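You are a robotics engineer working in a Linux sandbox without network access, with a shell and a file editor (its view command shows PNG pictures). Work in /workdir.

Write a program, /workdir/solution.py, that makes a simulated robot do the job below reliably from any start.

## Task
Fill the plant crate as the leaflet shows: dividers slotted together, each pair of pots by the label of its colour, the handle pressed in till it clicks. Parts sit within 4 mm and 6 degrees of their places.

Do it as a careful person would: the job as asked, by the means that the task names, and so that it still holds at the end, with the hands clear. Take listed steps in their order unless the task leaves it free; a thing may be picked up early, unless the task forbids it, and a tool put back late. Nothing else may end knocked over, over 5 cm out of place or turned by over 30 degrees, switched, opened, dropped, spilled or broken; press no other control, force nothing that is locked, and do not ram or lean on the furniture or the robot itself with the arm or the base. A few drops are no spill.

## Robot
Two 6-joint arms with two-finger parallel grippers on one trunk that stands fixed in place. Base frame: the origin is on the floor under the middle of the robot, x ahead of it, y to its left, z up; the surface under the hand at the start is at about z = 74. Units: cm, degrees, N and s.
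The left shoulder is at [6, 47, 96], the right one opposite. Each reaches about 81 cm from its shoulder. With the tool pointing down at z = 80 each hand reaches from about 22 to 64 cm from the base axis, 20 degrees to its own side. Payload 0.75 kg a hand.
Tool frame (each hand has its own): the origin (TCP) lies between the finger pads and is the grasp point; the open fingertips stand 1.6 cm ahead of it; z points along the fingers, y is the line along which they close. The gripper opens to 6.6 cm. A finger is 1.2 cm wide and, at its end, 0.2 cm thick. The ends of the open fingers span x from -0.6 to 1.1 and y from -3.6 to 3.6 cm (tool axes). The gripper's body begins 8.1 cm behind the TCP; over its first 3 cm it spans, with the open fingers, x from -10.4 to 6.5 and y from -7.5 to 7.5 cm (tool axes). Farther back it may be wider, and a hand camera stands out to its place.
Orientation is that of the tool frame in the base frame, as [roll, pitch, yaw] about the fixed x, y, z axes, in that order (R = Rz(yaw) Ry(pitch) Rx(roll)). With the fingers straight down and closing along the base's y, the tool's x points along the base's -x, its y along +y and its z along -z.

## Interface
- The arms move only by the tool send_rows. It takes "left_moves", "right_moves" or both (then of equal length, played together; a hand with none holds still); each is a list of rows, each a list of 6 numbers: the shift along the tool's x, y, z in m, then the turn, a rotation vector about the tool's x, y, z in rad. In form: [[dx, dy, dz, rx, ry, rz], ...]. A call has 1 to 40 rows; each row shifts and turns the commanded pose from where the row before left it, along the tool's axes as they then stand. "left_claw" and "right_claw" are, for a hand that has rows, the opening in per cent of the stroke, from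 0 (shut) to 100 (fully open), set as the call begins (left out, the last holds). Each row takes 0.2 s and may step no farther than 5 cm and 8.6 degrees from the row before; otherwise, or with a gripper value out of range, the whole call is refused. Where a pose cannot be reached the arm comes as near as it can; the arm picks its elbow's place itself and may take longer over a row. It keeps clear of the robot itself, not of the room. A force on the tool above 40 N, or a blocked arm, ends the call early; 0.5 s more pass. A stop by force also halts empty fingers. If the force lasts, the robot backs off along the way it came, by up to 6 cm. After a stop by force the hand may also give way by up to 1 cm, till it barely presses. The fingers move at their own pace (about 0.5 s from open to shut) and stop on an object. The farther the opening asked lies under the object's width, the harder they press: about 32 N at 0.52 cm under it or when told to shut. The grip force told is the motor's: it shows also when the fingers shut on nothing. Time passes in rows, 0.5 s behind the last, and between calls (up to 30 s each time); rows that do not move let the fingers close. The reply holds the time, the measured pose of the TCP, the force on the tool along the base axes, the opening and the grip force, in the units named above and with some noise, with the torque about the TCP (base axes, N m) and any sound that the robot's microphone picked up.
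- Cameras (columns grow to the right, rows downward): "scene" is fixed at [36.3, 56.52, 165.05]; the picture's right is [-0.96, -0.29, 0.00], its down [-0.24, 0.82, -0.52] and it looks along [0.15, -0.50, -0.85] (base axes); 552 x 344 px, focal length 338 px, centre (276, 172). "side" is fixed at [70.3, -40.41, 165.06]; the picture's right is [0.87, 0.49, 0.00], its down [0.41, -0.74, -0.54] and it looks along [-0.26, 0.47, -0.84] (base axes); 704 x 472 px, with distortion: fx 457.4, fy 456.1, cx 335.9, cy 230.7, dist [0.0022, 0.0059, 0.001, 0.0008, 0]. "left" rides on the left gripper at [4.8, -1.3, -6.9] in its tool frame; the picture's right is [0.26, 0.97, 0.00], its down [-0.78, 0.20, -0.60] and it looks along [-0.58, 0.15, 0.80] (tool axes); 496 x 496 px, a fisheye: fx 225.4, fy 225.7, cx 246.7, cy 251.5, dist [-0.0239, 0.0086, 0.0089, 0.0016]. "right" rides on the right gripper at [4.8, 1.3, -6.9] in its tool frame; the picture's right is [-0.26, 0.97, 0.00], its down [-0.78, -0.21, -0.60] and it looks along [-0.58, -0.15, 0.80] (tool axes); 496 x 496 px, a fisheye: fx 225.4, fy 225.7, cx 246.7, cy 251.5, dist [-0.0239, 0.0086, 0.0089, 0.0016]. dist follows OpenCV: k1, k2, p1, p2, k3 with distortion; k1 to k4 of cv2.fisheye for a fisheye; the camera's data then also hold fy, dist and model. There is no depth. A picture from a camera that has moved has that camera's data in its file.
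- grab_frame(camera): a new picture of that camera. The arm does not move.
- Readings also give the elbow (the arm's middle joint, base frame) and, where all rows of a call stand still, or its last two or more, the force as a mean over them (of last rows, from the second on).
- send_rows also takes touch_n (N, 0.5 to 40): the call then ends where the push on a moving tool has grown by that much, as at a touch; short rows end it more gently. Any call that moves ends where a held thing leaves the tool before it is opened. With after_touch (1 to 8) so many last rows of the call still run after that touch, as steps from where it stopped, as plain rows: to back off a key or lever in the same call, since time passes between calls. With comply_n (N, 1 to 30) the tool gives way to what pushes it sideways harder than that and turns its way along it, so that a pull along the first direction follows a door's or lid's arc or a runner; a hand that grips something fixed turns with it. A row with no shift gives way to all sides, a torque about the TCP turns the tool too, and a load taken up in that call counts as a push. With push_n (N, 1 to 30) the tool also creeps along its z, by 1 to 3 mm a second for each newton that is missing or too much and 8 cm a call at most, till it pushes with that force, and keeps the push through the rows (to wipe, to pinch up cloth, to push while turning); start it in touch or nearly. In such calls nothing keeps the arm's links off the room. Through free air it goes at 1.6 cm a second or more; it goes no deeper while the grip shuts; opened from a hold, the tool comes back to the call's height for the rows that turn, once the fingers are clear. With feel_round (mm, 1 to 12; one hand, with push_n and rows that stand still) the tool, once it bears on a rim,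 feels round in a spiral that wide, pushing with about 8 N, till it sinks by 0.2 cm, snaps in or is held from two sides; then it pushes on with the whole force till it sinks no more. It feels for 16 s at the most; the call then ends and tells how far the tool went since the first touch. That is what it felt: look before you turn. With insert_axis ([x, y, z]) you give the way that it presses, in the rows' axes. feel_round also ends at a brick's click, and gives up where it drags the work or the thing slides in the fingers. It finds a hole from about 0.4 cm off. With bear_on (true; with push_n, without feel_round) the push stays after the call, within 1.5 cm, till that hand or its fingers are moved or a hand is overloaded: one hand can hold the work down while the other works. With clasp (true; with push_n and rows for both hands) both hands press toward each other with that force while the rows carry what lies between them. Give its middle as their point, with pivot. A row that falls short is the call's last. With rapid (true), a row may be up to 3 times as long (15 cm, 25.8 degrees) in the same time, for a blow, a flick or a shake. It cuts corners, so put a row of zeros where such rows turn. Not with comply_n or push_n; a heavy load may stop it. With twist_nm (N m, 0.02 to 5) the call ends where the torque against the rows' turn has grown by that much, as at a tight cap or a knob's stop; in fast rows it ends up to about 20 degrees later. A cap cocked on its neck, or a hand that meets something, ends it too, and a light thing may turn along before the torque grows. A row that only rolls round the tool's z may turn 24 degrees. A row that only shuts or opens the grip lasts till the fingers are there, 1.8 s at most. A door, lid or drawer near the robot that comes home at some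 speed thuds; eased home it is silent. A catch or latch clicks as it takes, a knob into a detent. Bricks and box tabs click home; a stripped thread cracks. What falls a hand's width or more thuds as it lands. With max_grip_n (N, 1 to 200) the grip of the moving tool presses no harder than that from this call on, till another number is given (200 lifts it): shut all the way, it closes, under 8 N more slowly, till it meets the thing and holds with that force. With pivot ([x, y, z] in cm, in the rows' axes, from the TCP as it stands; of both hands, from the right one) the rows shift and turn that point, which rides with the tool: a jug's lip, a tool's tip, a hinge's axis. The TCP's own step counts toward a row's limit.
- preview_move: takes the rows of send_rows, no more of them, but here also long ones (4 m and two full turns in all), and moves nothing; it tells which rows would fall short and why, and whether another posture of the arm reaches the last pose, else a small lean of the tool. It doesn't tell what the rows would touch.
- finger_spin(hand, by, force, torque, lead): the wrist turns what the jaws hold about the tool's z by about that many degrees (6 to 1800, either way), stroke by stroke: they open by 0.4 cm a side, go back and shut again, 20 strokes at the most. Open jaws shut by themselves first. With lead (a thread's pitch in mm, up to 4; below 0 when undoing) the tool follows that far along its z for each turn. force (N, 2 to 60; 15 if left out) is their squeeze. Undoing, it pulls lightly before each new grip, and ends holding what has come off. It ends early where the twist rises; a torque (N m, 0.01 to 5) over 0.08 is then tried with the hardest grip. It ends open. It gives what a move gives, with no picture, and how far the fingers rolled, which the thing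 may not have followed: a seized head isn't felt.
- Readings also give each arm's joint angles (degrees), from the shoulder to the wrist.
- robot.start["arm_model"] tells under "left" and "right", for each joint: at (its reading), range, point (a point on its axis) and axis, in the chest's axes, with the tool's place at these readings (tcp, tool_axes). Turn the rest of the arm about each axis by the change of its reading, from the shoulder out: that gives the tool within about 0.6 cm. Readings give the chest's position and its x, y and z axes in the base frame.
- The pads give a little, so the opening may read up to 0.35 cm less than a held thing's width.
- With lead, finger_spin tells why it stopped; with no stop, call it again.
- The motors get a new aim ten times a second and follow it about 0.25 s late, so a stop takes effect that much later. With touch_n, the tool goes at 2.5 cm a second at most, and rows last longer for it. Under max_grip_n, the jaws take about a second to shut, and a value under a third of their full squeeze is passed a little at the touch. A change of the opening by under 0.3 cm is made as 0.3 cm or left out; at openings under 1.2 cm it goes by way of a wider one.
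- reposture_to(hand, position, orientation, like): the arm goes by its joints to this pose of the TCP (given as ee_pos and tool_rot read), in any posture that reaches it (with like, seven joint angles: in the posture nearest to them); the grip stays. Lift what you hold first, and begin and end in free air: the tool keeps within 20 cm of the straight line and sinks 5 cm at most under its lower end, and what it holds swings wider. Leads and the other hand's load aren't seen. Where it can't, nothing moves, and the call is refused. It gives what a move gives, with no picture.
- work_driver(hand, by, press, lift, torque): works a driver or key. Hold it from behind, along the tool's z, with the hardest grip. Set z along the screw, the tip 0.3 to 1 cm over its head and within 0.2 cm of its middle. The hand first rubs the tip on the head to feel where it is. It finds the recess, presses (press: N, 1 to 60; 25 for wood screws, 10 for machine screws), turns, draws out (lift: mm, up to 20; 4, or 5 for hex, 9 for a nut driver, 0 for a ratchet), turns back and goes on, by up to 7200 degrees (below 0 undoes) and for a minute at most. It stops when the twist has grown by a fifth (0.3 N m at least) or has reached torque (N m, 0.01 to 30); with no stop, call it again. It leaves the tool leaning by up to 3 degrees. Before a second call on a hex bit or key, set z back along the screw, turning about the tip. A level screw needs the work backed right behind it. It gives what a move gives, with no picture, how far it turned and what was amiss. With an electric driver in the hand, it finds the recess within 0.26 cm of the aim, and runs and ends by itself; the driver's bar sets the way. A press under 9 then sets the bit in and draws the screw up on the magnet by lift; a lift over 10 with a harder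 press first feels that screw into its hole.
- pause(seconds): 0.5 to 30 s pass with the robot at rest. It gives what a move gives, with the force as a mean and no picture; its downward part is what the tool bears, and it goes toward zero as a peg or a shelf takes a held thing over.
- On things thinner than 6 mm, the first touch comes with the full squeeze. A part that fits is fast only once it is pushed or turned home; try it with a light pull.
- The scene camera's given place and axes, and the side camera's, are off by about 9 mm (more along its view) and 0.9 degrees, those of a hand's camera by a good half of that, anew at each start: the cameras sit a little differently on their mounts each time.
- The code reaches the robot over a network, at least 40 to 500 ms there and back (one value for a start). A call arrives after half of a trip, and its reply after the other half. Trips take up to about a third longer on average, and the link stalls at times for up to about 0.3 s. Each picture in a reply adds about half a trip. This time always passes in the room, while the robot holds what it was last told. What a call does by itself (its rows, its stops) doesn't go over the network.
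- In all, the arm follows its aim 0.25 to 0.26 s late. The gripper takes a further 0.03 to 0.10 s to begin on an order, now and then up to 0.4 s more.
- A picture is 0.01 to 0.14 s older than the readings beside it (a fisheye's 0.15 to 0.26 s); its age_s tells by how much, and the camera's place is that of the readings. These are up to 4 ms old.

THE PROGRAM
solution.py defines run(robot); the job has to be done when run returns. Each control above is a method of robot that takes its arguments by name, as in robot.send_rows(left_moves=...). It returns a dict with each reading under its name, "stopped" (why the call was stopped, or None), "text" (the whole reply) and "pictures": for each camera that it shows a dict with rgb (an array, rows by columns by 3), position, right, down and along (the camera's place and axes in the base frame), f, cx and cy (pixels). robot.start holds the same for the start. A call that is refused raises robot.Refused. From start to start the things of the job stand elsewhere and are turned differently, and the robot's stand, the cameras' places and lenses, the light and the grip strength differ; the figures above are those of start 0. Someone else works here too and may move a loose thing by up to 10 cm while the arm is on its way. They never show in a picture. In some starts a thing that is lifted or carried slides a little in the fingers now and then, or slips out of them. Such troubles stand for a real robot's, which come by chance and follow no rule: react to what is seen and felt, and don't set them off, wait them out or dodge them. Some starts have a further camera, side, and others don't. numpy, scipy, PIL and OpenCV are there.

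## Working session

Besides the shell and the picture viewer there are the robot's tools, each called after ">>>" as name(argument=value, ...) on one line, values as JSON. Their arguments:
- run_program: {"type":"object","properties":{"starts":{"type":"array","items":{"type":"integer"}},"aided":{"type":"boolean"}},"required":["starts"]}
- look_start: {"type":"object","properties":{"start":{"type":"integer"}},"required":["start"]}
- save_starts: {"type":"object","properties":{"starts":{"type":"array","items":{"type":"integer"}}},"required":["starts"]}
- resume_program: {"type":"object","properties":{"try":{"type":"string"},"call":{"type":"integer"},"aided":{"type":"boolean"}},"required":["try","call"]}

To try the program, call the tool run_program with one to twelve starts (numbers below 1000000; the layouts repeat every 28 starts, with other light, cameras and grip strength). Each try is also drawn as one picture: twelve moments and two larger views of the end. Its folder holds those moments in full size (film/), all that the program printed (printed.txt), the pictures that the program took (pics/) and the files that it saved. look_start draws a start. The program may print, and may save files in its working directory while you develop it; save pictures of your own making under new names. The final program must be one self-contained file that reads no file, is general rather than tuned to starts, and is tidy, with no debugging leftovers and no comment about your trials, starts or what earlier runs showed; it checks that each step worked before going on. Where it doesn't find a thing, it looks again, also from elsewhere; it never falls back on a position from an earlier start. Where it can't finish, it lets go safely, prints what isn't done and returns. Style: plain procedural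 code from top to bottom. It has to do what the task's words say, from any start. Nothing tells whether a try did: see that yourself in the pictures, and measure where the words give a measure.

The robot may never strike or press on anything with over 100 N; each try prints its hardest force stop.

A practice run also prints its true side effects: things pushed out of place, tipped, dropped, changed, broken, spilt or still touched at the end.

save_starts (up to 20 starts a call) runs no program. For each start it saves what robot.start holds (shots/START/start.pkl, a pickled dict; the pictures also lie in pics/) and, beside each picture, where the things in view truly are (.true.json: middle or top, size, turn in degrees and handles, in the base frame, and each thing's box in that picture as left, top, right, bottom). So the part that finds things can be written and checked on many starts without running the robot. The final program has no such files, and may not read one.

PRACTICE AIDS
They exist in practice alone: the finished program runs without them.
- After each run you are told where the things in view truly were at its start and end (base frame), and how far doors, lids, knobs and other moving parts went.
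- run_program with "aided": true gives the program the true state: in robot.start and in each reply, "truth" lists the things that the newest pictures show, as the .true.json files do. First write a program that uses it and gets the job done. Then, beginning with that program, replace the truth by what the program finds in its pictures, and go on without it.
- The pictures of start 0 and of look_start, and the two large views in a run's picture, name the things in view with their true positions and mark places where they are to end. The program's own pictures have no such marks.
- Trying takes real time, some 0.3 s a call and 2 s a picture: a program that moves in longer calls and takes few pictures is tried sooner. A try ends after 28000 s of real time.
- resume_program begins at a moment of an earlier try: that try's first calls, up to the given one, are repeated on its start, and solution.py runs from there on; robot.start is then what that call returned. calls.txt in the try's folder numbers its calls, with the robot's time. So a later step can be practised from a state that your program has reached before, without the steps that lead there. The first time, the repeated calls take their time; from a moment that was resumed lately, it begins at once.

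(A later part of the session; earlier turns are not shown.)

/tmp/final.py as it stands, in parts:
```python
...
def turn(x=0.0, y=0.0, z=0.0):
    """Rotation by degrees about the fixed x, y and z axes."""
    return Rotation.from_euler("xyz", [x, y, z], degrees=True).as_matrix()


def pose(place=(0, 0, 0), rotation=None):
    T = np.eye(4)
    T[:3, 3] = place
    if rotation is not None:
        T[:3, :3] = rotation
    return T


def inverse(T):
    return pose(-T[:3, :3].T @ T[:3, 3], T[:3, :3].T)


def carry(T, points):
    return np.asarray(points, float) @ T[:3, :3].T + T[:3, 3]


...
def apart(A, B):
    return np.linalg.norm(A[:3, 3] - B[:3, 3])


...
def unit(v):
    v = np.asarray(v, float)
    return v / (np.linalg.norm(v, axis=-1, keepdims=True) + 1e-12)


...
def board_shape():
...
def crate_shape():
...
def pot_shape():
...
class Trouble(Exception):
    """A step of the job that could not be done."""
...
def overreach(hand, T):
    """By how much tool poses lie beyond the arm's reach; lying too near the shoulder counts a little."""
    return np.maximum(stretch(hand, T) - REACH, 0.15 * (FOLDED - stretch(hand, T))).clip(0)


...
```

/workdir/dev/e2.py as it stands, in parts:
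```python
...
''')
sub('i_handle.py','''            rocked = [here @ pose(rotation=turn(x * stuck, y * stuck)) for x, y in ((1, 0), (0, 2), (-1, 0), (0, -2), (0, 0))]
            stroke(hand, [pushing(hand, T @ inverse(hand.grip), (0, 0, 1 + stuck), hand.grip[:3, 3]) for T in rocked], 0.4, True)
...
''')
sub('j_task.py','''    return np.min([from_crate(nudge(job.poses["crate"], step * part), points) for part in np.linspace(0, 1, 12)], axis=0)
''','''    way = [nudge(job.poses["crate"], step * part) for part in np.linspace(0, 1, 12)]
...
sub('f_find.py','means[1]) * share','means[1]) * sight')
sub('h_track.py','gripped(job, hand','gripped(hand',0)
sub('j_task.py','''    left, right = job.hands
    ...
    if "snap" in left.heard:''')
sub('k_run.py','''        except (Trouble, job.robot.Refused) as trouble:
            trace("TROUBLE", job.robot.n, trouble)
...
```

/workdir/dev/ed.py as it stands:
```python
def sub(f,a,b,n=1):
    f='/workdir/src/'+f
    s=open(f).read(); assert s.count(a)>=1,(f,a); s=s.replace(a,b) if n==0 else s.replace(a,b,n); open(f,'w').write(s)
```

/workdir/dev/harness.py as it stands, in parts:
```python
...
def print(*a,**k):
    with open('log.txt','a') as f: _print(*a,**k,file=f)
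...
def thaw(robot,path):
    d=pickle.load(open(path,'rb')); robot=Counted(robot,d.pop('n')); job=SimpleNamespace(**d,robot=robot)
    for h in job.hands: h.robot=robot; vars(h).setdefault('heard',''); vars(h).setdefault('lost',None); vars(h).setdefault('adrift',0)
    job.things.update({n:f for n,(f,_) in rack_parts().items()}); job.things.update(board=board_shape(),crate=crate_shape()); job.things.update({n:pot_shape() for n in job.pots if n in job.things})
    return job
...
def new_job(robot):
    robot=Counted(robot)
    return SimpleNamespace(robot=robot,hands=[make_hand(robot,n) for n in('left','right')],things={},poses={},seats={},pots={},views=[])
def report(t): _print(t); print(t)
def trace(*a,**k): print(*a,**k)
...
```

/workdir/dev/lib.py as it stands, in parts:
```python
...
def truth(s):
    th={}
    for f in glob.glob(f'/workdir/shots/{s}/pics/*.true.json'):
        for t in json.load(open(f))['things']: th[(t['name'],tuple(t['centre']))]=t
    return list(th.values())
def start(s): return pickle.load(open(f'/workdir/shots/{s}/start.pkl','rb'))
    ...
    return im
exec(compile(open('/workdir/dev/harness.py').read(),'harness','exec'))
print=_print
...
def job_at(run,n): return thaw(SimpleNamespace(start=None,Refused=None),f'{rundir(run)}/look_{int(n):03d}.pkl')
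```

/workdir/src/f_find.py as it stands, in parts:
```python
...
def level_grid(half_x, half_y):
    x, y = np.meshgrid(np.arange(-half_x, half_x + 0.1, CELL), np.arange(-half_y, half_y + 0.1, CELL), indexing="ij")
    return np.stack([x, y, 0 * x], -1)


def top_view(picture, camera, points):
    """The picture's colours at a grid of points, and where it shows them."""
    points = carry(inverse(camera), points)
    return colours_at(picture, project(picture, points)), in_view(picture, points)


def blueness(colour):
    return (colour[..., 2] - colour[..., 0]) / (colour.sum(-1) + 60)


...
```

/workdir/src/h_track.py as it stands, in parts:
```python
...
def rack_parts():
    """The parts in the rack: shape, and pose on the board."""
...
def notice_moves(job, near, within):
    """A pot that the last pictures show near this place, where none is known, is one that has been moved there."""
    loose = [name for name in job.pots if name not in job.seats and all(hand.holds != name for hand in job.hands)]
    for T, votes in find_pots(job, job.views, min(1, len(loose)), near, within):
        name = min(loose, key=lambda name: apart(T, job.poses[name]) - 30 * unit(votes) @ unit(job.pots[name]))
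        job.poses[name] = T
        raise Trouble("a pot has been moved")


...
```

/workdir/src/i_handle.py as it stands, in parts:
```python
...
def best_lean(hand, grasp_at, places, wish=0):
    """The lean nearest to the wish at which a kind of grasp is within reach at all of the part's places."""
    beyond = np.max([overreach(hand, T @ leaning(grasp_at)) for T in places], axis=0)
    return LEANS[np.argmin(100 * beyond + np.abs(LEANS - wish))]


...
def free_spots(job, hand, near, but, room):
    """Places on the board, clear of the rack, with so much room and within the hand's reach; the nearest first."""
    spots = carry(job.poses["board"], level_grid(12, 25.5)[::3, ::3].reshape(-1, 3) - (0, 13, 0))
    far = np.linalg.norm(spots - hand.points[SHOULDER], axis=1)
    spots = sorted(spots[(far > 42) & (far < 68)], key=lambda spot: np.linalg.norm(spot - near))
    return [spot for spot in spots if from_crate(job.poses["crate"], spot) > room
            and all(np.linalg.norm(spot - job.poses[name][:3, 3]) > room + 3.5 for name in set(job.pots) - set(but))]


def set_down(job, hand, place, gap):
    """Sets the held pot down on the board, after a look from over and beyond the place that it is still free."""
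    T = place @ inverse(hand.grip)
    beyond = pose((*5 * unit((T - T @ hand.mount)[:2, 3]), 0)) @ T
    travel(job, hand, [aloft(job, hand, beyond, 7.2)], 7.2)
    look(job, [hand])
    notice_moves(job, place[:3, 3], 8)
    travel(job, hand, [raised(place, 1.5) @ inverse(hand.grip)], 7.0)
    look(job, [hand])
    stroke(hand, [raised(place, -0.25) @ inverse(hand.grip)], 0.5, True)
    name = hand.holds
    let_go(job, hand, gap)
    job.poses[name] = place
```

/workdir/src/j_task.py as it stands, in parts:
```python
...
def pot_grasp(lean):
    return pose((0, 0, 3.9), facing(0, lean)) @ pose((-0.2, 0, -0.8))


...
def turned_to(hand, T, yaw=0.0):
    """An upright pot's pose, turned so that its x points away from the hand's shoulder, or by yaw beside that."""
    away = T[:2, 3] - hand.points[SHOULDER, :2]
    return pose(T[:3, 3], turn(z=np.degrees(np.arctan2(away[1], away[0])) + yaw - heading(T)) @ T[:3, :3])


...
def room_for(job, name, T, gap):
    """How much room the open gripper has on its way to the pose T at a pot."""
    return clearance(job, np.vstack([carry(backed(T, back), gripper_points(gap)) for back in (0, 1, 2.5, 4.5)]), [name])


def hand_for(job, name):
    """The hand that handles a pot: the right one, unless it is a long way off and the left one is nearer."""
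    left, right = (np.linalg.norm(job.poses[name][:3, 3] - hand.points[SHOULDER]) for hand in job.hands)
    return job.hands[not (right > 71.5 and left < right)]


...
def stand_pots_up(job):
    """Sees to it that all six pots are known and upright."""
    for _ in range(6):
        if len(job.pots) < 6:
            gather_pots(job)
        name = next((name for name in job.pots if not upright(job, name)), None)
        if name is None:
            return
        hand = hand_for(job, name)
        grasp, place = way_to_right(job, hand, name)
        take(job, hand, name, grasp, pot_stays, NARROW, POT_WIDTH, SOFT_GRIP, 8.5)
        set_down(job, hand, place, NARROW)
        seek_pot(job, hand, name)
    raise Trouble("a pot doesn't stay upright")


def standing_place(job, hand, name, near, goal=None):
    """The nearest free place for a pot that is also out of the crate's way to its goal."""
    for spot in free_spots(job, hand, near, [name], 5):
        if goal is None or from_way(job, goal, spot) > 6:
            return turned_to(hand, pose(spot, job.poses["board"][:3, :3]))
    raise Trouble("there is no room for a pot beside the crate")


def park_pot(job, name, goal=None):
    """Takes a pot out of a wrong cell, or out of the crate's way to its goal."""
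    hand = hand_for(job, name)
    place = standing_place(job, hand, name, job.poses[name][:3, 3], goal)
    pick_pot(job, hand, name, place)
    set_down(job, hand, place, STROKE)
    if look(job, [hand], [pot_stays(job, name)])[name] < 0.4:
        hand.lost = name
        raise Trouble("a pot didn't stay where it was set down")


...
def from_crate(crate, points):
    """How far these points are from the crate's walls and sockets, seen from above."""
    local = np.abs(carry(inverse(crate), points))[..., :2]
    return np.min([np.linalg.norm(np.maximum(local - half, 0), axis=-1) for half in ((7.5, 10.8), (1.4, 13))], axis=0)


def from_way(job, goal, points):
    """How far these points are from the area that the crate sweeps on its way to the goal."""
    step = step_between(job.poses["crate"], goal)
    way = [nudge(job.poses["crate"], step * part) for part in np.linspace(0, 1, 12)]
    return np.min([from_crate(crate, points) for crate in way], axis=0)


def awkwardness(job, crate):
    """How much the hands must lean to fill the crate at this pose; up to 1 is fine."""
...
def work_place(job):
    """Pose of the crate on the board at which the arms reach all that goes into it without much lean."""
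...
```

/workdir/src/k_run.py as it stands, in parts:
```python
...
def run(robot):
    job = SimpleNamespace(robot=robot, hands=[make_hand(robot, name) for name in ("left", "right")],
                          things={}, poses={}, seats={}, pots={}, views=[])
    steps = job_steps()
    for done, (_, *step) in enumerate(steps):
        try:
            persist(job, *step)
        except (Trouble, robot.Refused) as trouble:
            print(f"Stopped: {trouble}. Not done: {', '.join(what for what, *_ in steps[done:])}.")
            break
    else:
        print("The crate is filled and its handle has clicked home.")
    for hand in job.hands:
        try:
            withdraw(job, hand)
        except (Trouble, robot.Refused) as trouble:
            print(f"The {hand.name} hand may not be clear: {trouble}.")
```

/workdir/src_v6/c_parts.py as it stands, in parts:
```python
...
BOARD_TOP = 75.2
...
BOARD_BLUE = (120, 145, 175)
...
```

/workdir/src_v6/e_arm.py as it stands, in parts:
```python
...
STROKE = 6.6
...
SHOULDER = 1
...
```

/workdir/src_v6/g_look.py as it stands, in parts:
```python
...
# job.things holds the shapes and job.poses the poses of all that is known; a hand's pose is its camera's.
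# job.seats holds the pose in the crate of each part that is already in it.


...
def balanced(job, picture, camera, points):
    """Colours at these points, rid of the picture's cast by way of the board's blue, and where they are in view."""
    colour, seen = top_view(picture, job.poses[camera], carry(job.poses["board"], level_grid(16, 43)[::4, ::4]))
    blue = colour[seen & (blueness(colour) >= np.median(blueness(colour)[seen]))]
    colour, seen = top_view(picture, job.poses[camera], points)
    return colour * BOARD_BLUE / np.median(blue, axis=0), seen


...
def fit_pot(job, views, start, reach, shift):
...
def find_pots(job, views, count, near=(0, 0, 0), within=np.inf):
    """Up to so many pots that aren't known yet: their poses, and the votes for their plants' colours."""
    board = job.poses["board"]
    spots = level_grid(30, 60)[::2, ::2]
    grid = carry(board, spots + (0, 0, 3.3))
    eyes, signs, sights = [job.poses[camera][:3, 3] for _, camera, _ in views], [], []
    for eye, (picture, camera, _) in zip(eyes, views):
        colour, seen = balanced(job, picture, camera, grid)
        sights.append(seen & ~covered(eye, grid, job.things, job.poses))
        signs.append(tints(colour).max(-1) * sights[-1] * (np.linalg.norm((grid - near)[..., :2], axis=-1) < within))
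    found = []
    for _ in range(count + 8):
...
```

View /workdir/runs/047_start55/film.png

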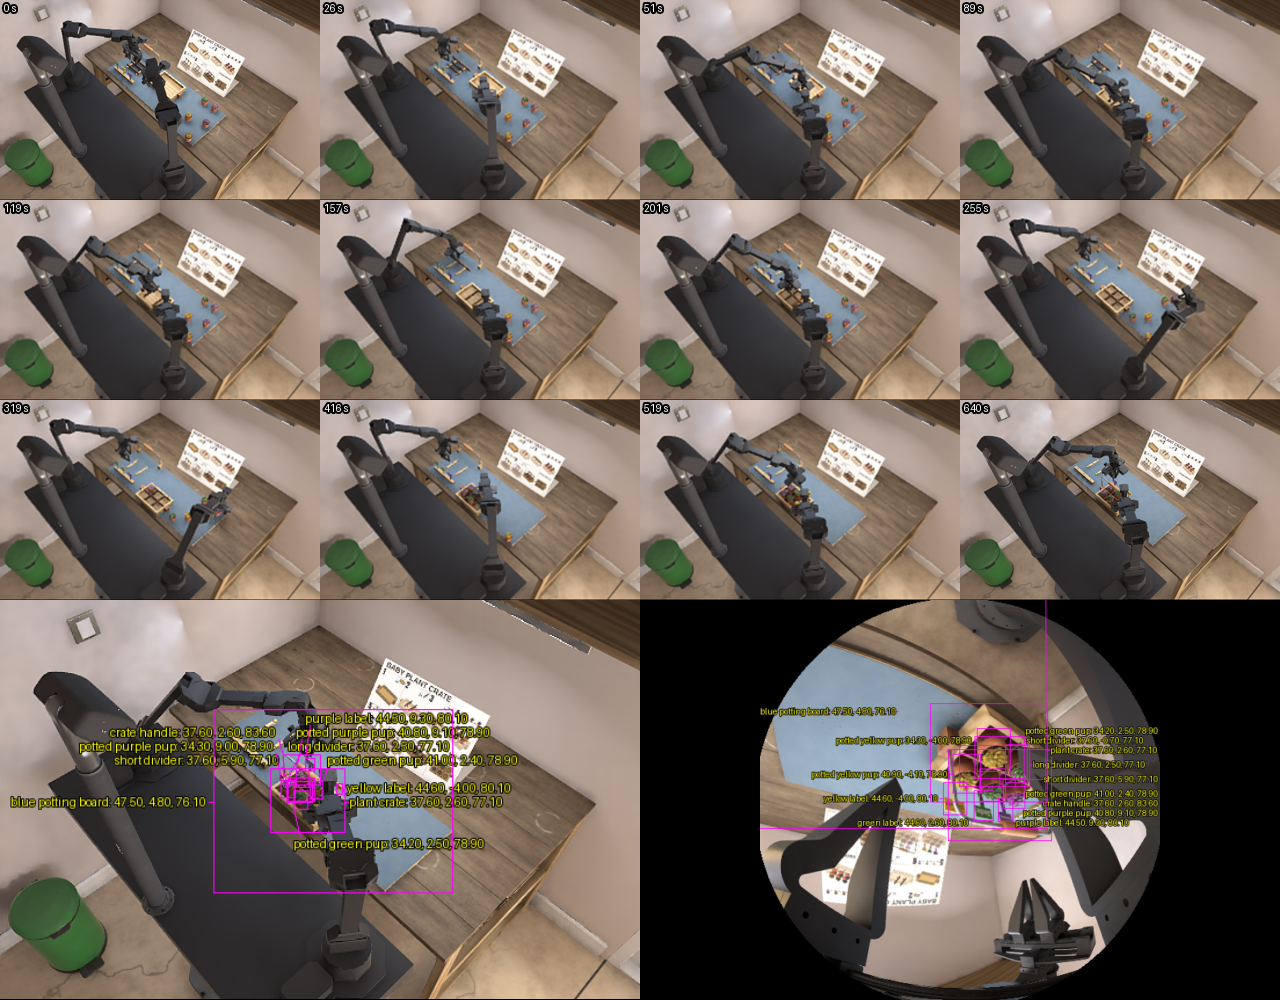

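```bash
cd /workdir; ls shots | sort -n | tr '\n' ' '; cat > dev/e3.py <<'EOF'
import sys; sys.path.insert(0,'/workdir/dev')
from ed import sub
sub('h_track.py','''        name = min(loose, key=lambda name: apart(T, job.poses[name]) - 30 * unit(votes) @ unit(job.pots[name]))
''','''        gone = [name for name in loose if fit_pot(job, job.views, job.poses[name], 10, 0.4)[0] < 0.55] or loose
        name = min(gone, key=lambda name: apart(T, job.poses[name]) - 30 * unit(votes) @ unit(job.pots[name]))
        trace("   moved", name, gone)
''')
sub('g_look.py','''    blue = colour[seen & (blueness(colour) >= np.median(blueness(colour)[seen]))]
    colour, seen = top_view(picture, job.poses[camera], points)
    return colour * BOARD_BLUE / np.median(blue, axis=0), seen
''','''    if seen.sum() > 30:
        job.blues[camera] = np.median(colour[seen & (blueness(colour) >= np.median(blueness(colour)[seen]))], axis=0)
    colour, seen = top_view(picture, job.poses[camera], points)
    return colour * BOARD_BLUE / job.blues.get(camera, BOARD_BLUE), seen
''')
sub('k_run.py','pots={}, views=[])','pots={}, blues={}, views=[])')
sub('g_look.py','level_grid(30, 60)[::2, ::2]','level_grid(30, 72)[::2, ::2]')
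sub('g_look.py','''# job.seats holds the pose in the crate of each part that is already in it.
''','''# job.seats holds the pose in the crate of each part that is already in it, job.pots the votes for each pot's colour,
# job.blues the board's colour as each camera sees it, and job.views the last pictures.
''')
sub('i_handle.py','''level_grid(12, 25.5)[::3, ::3].reshape(-1, 3) - (0, 13, 0))''','''level_grid(12.5, 26)[::2, ::2].reshape(-1, 3) - (0, 13, 0))''')
sub('i_handle.py','(far > 42) & (far < 68)','(far > 37) & (far < 68)')
sub('j_task.py','''    for spot in free_spots(job, hand, near, [name], 5):
        if goal is None or from_way(job, goal, spot) > 6:
            return turned_to(hand, pose(spot, job.poses["board"][:3, :3]))
''','''    for room in (5, 4.3, 3.6):
        for spot in free_spots(job, hand, near, [name], room):
            if goal is None or from_way(job, goal, spot) > room + 1:
                return turned_to(hand, pose(spot, job.poses["board"][:3, :3]))
''')
EOF
python3 dev/e3.py; sed -i 's/pots={},views=\[\])/pots={},blues={},views=[])/; s/job=SimpleNamespace(\*\*d,robot=robot)/job=SimpleNamespace(**d,robot=robot); vars(job).setdefault("blues",{})/' dev/harness.py; grep -n "blues" dev/harness.py | cut -c1-200; grep -n "free_spots" src/*.py | cut -c1-160; python3 - <<'EOF'
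import sys,os; os.chdir('/workdir/dev'); exec(open('lib.py').read())
print(truth(0)[:3])
EOF
```

```text
0 1 2 3 4 5 6 7 8 9 10 11 12 13 14 15 16 17 18 19 20 21 22 23 24 25 26 27 43:    d=pickle.load(open(path,'rb')); robot=Counted(robot,d.pop('n')); job=SimpleNamespace(**d,robot=robot); vars(job).setdefault("blues",{})
50:    return SimpleNamespace(robot=robot,hands=[make_hand(robot,n) for n in('left','right')],things={},poses={},seats={},pots={},blues={},views=[])
src/i_handle.py:155:def free_spots(job, hand, near, but, room):
src/j_task.py:116:    spots = free_spots(job, hand, shoulder + 66 * unit(job.poses[name][:3, 3] - shoulder), [name], 5)
src/j_task.py:154:        for spot in free_spots(job, hand, near, [name], room):
[{'name': 'short divider', 'centre': [44.5, 33.3, 76.8], 'size': [13.4, 0.4, 2.6], 'yaw': -90.0, 'tilt': 0, 'foot_top_z': [75.5, 78.1], 'box': [254, 214, 313, 235]}, {'name': 'short divider', 'centre': [48.5, 33.3, 76.8], 'size': [13.4, 0.4, 2.6], 'yaw': -90.0, 'tilt': 0, 'foot_top_z': [75.5, 78.1], 'box': [249, 229, 306, 250]}, {'name': 'long divider', 'centre': [52.5, 33.3, 76.8], 'size': [20.0, 0.4, 2.6], 'yaw': -90.0, 'tilt': 0, 'foot_top_z': [75.5, 78.1], 'box': [230, 240, 311, 266]}]
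```

```bash
cd /workdir; cat > dev/e4.py <<'EOF'
import sys; sys.path.insert(0,'/workdir/dev')
from ed import sub
s=open('/workdir/src/i_handle.py').read()
i=s.index('def free_spots'); j=s.index('def set_down')
s=s[:i]+'''def free_spots(job, hand, name, near, goal=None):
    """Places for a pot on the board within the hand's reach, clear of the rack, of the other pots, and of the crate
    and its way to a goal; the roomy and near ones first."""
    spots = carry(job.poses["board"], level_grid(12.5, 26)[::2, ::2].reshape(-1, 3) - (0, 13, 0))
    room = from_crate(job.poses["crate"], spots) if goal is None else from_way(job, goal, spots) - 1
    for other in set(job.pots) - {name}:
        room = np.minimum(room, np.linalg.norm(spots - job.poses[other][:3, 3], axis=1) - 3.5)
    far = np.linalg.norm(spots - hand.points[SHOULDER], axis=1)
    cost = np.linalg.norm(spots - near, axis=1) + 40 * np.maximum(0, 5 - room) + 3 * np.maximum(0, 42 - far)
    return [spots[k] for k in np.argsort(cost) if room[k] > 3.5 and 36 < far[k] < 68]


'''+s[j:]
open('/workdir/src/i_handle.py','w').write(s)
sub('j_task.py','free_spots(job, hand, shoulder + 66 * unit(job.poses[name][:3, 3] - shoulder), [name], 5)','free_spots(job, hand, name, shoulder + 66 * unit(job.poses[name][:3, 3] - shoulder))')
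s=open('/workdir/src/j_task.py').read()
i=s.index('def standing_place'); j=s.index('def park_pot')
s=s[:i]+'''def standing_place(job, hand, name, near, goal=None):
    """The best free place for a pot."""
    spots = free_spots(job, hand, name, near, goal)
    if not spots:
        raise Trouble("there is no room for a pot beside the crate")
    return turned_to(hand, pose(spots[0], job.poses["board"][:3, :3]))


'''+s[j:]
open('/workdir/src/j_task.py','w').write(s)
EOF
python3 dev/e4.py; cat > dev/t_plan.py <<'EOF'
exec(open('lib.py').read())
import sys
def mkjob(s):
    st=start(s); tr=truth(s); job=new_job(SimpleNamespace(start=st,Refused=None))
    b=[t for t in tr if 'board' in t['name']][0]
    B=pose((*b['centre'][:2],BOARD_TOP)); job.things['board'],job.poses['board']=board_shape(),B
    for n,(f,p) in rack_parts().items(): job.things[n],job.poses[n]=f,B@p
    job.things['crate'],job.poses['crate']=crate_shape(),B@pose((4.5,0,0))
    P=[t for t in tr if 'potted' in t['name']]
    for k,t in enumerate(P):
        n=f'pot {k+1}'; job.things[n],job.poses[n],job.pots[n]=pot_shape(),pose((*t['centre'][:2],BOARD_TOP)),np.ones(3)
    return job
def option(job,hand,name,place):
    o=[]
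    for yaw in range(-105,106,15):
        T=turned_to(hand,job.poses[name],yaw); lean=best_lean(hand,pot_grasp,[T,place],10)
        cr=max(0,.7-room_for(job,name,T@pot_grasp(lean),STROKE)); ov=overreach(hand,T@pot_grasp(lean))
        o.append((abs(yaw)/3+abs(lean-10)+60*(cr+ov),yaw,lean,round(cr,2),round(float(ov),2)))
    return min(o)[1:]
if __name__=='__main__':
  for s in range(28):
    job=mkjob(s); goal=work_place(job); out=[]
    for n in list(job.pots):
        if from_way(job,goal,job.poses[n][:3,3])<4:
            h=hand_for(job,n)
            try: pl=standing_place(job,h,n,job.poses[n][:3,3],goal)
            except Trouble: out.append('NOROOM'); continue
            room=min([from_way(job,goal,pl[:3,3])-1]+[apart(pl,job.poses[o])-3.5 for o in job.pots if o!=n])
            out.append(f'{h.name[0]} {job.poses[n][:2,3]}->{pl[:2,3]} room {room:.1f} {option(job,h,n,pl)}'); job.poses[n]=pl
    print(s,len(job.pots),job.poses['board'][:2,3],goal[:2,3],round(awkwardness(job,goal),2),*out,sep=' | ')
EOF
cd dev; time python3 t_plan.py | sed 's/np.int64//g; s/np.float64//g'
```

```text
0 | 6 | [47.5  4.8] | [38.   1.8] | 0.61 | r [35.6  2.8]->[ 40.  -18.2] room 5.5 (0, (10), 0, 0.0) | r [ 34.3 -11.2]->[ 35.  -25.2] room 5.1 (0, (10), 0, 0.0)
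1 | 6 | [42.5 -5.2] | [36.5  0.8] | 0.6
2 | 6 | [47.5  4.8] | [38.   1.8] | 0.61 | r [33.2 -9.2]->[ 36.  -26.2] room 5.1 (0, (10), 0, 0.0)
3 | 6 | [52.5 -0.2] | [43.   1.3] | 0.84
4 | 6 | [52.5 -5.2] | [43.5 -1.2] | 1.13 | r [ 43.  -16.2]->[ 41.  -20.2] room 5.2 (0, (10), 0, 0.0)
5 | 6 | [52.5 -0.2] | [43.   1.3] | 0.85 | r [ 37.1 -10.7]->[ 40.  -17.2] room 5.3 (0, (10), 0, 0.0) | r [40.  -1.2]->[ 49.  -19.2] room 5.7 (0, (10), 0, 0.0)
6 | 6 | [47.5  4.8] | [38.   1.8] | 0.61 | r [ 31.7 -11.5]->[ 37.  -28.2] room 5.0 (0, (10), 0, 0.0)
7 | 6 | [42.5  4.8] | [37.5  1.8] | 0.6 | r [33.1 15.1]->[ 31.  -15.2] room 5.2 (0, (25), 0, 0.0)
8 | 6 | [47.5  4.8] | [38.   1.8] | 0.61 | r [39.6 -7.7]->[ 45.  -16.2] room 5.1 (0, (10), 0, 0.0)
9 | 6 | [42.5 -5.2] | [36.5  0.8] | 0.6 | r [33.7  4.9]->[ 31.  -18.2] room 5.1 (0, (10), 0, 0.0)
10 | 6 | [52.5 -0.2] | [43.   1.3] | 0.84 | r [40.  -8.3]->[ 46.  -26.2] room 5.4 (0, (10), 0, 0.0)
11 | 6 | [47.5 -5.2] | [42.   1.3] | 0.82 | r [33.3 -5.5]->[ 45.  -22.2] room 5.2 (0, (10), 0, 0.0)
12 | 6 | [42.5  9.8] | [38.5  1.8] | 0.6 | r [ 44.2 -10.7]->[ 44.  -17.2] room 5.5 (0, (10), 0, 0.0)
13 | 6 | [47.5 -5.2] | [42.5  1.3] | 0.82 | r [33.3 -2.2]->[ 35.  -17.2] room 5.5 (0, (10), 0, 0.0)
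14 | 6 | [47.5 -0.2] | [38.   1.8] | 0.61
15 | 6 | [42.5  4.8] | [37.5  1.8] | 0.6
16 | 6 | [47.5  9.8] | [38.   1.8] | 0.61 | r [33.7 13.7]->[ 56.  -10.2] room 5.3 (0, (22), 0, 0.0)
17 | 6 | [47.5  4.8] | [38.   1.8] | 0.61
18 | 6 | [47.5  4.8] | [38.   1.8] | 0.61 | r [31.6 -7.2]->[ 35.  -17.2] room 5.2 (0, (10), 0, 0.0) | r [33.8  3.3]->[ 45.  -16.2] room 5.1 (0, (10), 0, 0.0)
19 | 6 | [42.5 -5.2] | [36.5  0.8] | 0.6
20 | 6 | [47.5  4.8] | [38.   1.8] | 0.61 | r [34.4  1.8]->[ 35.  -17.2] room 5.2 (0, (10), 0, 0.0)
21 | 6 | [42.5 -0.2] | [37.5  1.8] | 0.6 | r [28.6 -2.1]->[ 34.  -17.2] room 5.0 (0, (10), 0, 0.0) | r [30.6 -9.4]->[ 42.  -20.2] room 5.0 (0, (10), 0, 0.0)
22 | 6 | [52.5  4.8] | [43.   1.3] | 0.84
23 | 6 | [42.5 -0.2] | [37.5  1.8] | 0.6 | r [30.9 -9.2]->[ 38.  -18.2] room 5.5 (0, (10), 0, 0.0)
24 | 6 | [42.5 -0.2] | [38.   1.3] | 0.6 | r [ 31.2 -12.6]->[ 31.  -16.2] room 5.0 (0, (10), 0, 0.0)
25 | 6 | [47.5 -5.2] | [42.   1.3] | 0.82
26 | 6 | [47.5  4.8] | [38.   1.8] | 0.61 | r [37.   1.3]->[ 45.  -16.2] room 5.1 (0, (10), 0, 0.0)
27 | 6 | [47.5  4.8] | [38.   1.8] | 0.61 | r [39.3 -5. ]->[ 37.  -17.2] room 5.0 (0, (10), 0, 0.0)
real	0m12.695s
user	0m12.785s
sys	0m0.069s
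```

```bash
cd /workdir/dev; cat > t_plan2.py <<'EOF'
__name__='x'; exec(open('t_plan.py').read())
job=job_at('047_52',13); goal=work_place(job)
def plan(job):
    goal=work_place(job); out=[]
    for n in list(job.pots):
        if from_way(job,goal,job.poses[n][:3,3])<4:
            h=hand_for(job,n)
            try: pl=standing_place(job,h,n,job.poses[n][:3,3],goal)
            except Trouble: out.append(('NOROOM',h.name,n,job.poses[n][:2,3])); continue
            room=min([from_way(job,goal,pl[:3,3])-1]+[apart(pl,job.poses[o])-3.5 for o in job.pots if o!=n])
            out.append((round(room,1),h.name,job.poses[n][:2,3],pl[:2,3],option(job,h,n,pl))); job.poses[n]=pl
    return out
print(plan(job))
r=np.random.default_rng(1); rooms=[]
for it in range(224):
    s=it%28; job=mkjob(s)
    D=pose((*r.normal(0,.8,2),0),turn(z=r.normal(0,1)))
    for n in job.poses: job.poses[n]=D@job.poses[n]
    n=f'pot {r.integers(1,7)}'
    for _ in range(50):
        p=job.poses[n][:3,3]+np.r_[r.uniform(3,10)*unit(r.normal(size=2)),0]; l=carry(inverse(job.poses['board']),p)
        if abs(l[0])<16 and -43<l[1]<15 and from_crate(job.poses['crate'],p)>2.6 and all(np.linalg.norm(p-job.poses[o][:3,3])>5 for o in job.pots if o!=n):
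            job.poses[n]=pose(p); break
    for o in plan(job):
        if o[0]=='NOROOM' or o[0]<4.5 or o[4][2]>.3 or o[4][3]>.3: print(s,o)
        if o[0]!='NOROOM': rooms.append(o[0])
print(len(rooms),np.percentile(rooms,[0,5,50]))
EOF
time python3 t_plan2.py | sed 's/np.int64//g; s/np.float64//g; s/array//g'
```

```text
[((5.1), 'right', ([ 31.5 , -11.85]), ([ 30.28, -16.43]), (0, (10), 0, 0.0))]
7 ('NOROOM', 'left', 'pot 3', ([36.21, 14.84]))
186 [4.8 5.  5.2]
real	1m48.461s
user	1m48.412s
sys	0m0.128s
```

```bash
cd /workdir; cat > dev/e5.py <<'EOF'
import sys; sys.path.insert(0,'/workdir/dev')
from ed import sub
sub('j_task.py','''    hand = hand_for(job, name)
    place = standing_place(job, hand, name, job.poses[name][:3, 3], goal)
''','''    hand, near = hand_for(job, name), job.poses[name][:3, 3]
    if not free_spots(job, hand, name, near, goal):
        hand = job.hands[1]
    place = standing_place(job, hand, name, near, goal)
''')
EOF
python3 dev/e5.py; python3 dev/final.py /tmp/final.py; ./mk.sh
```

```text
1887 lines
```

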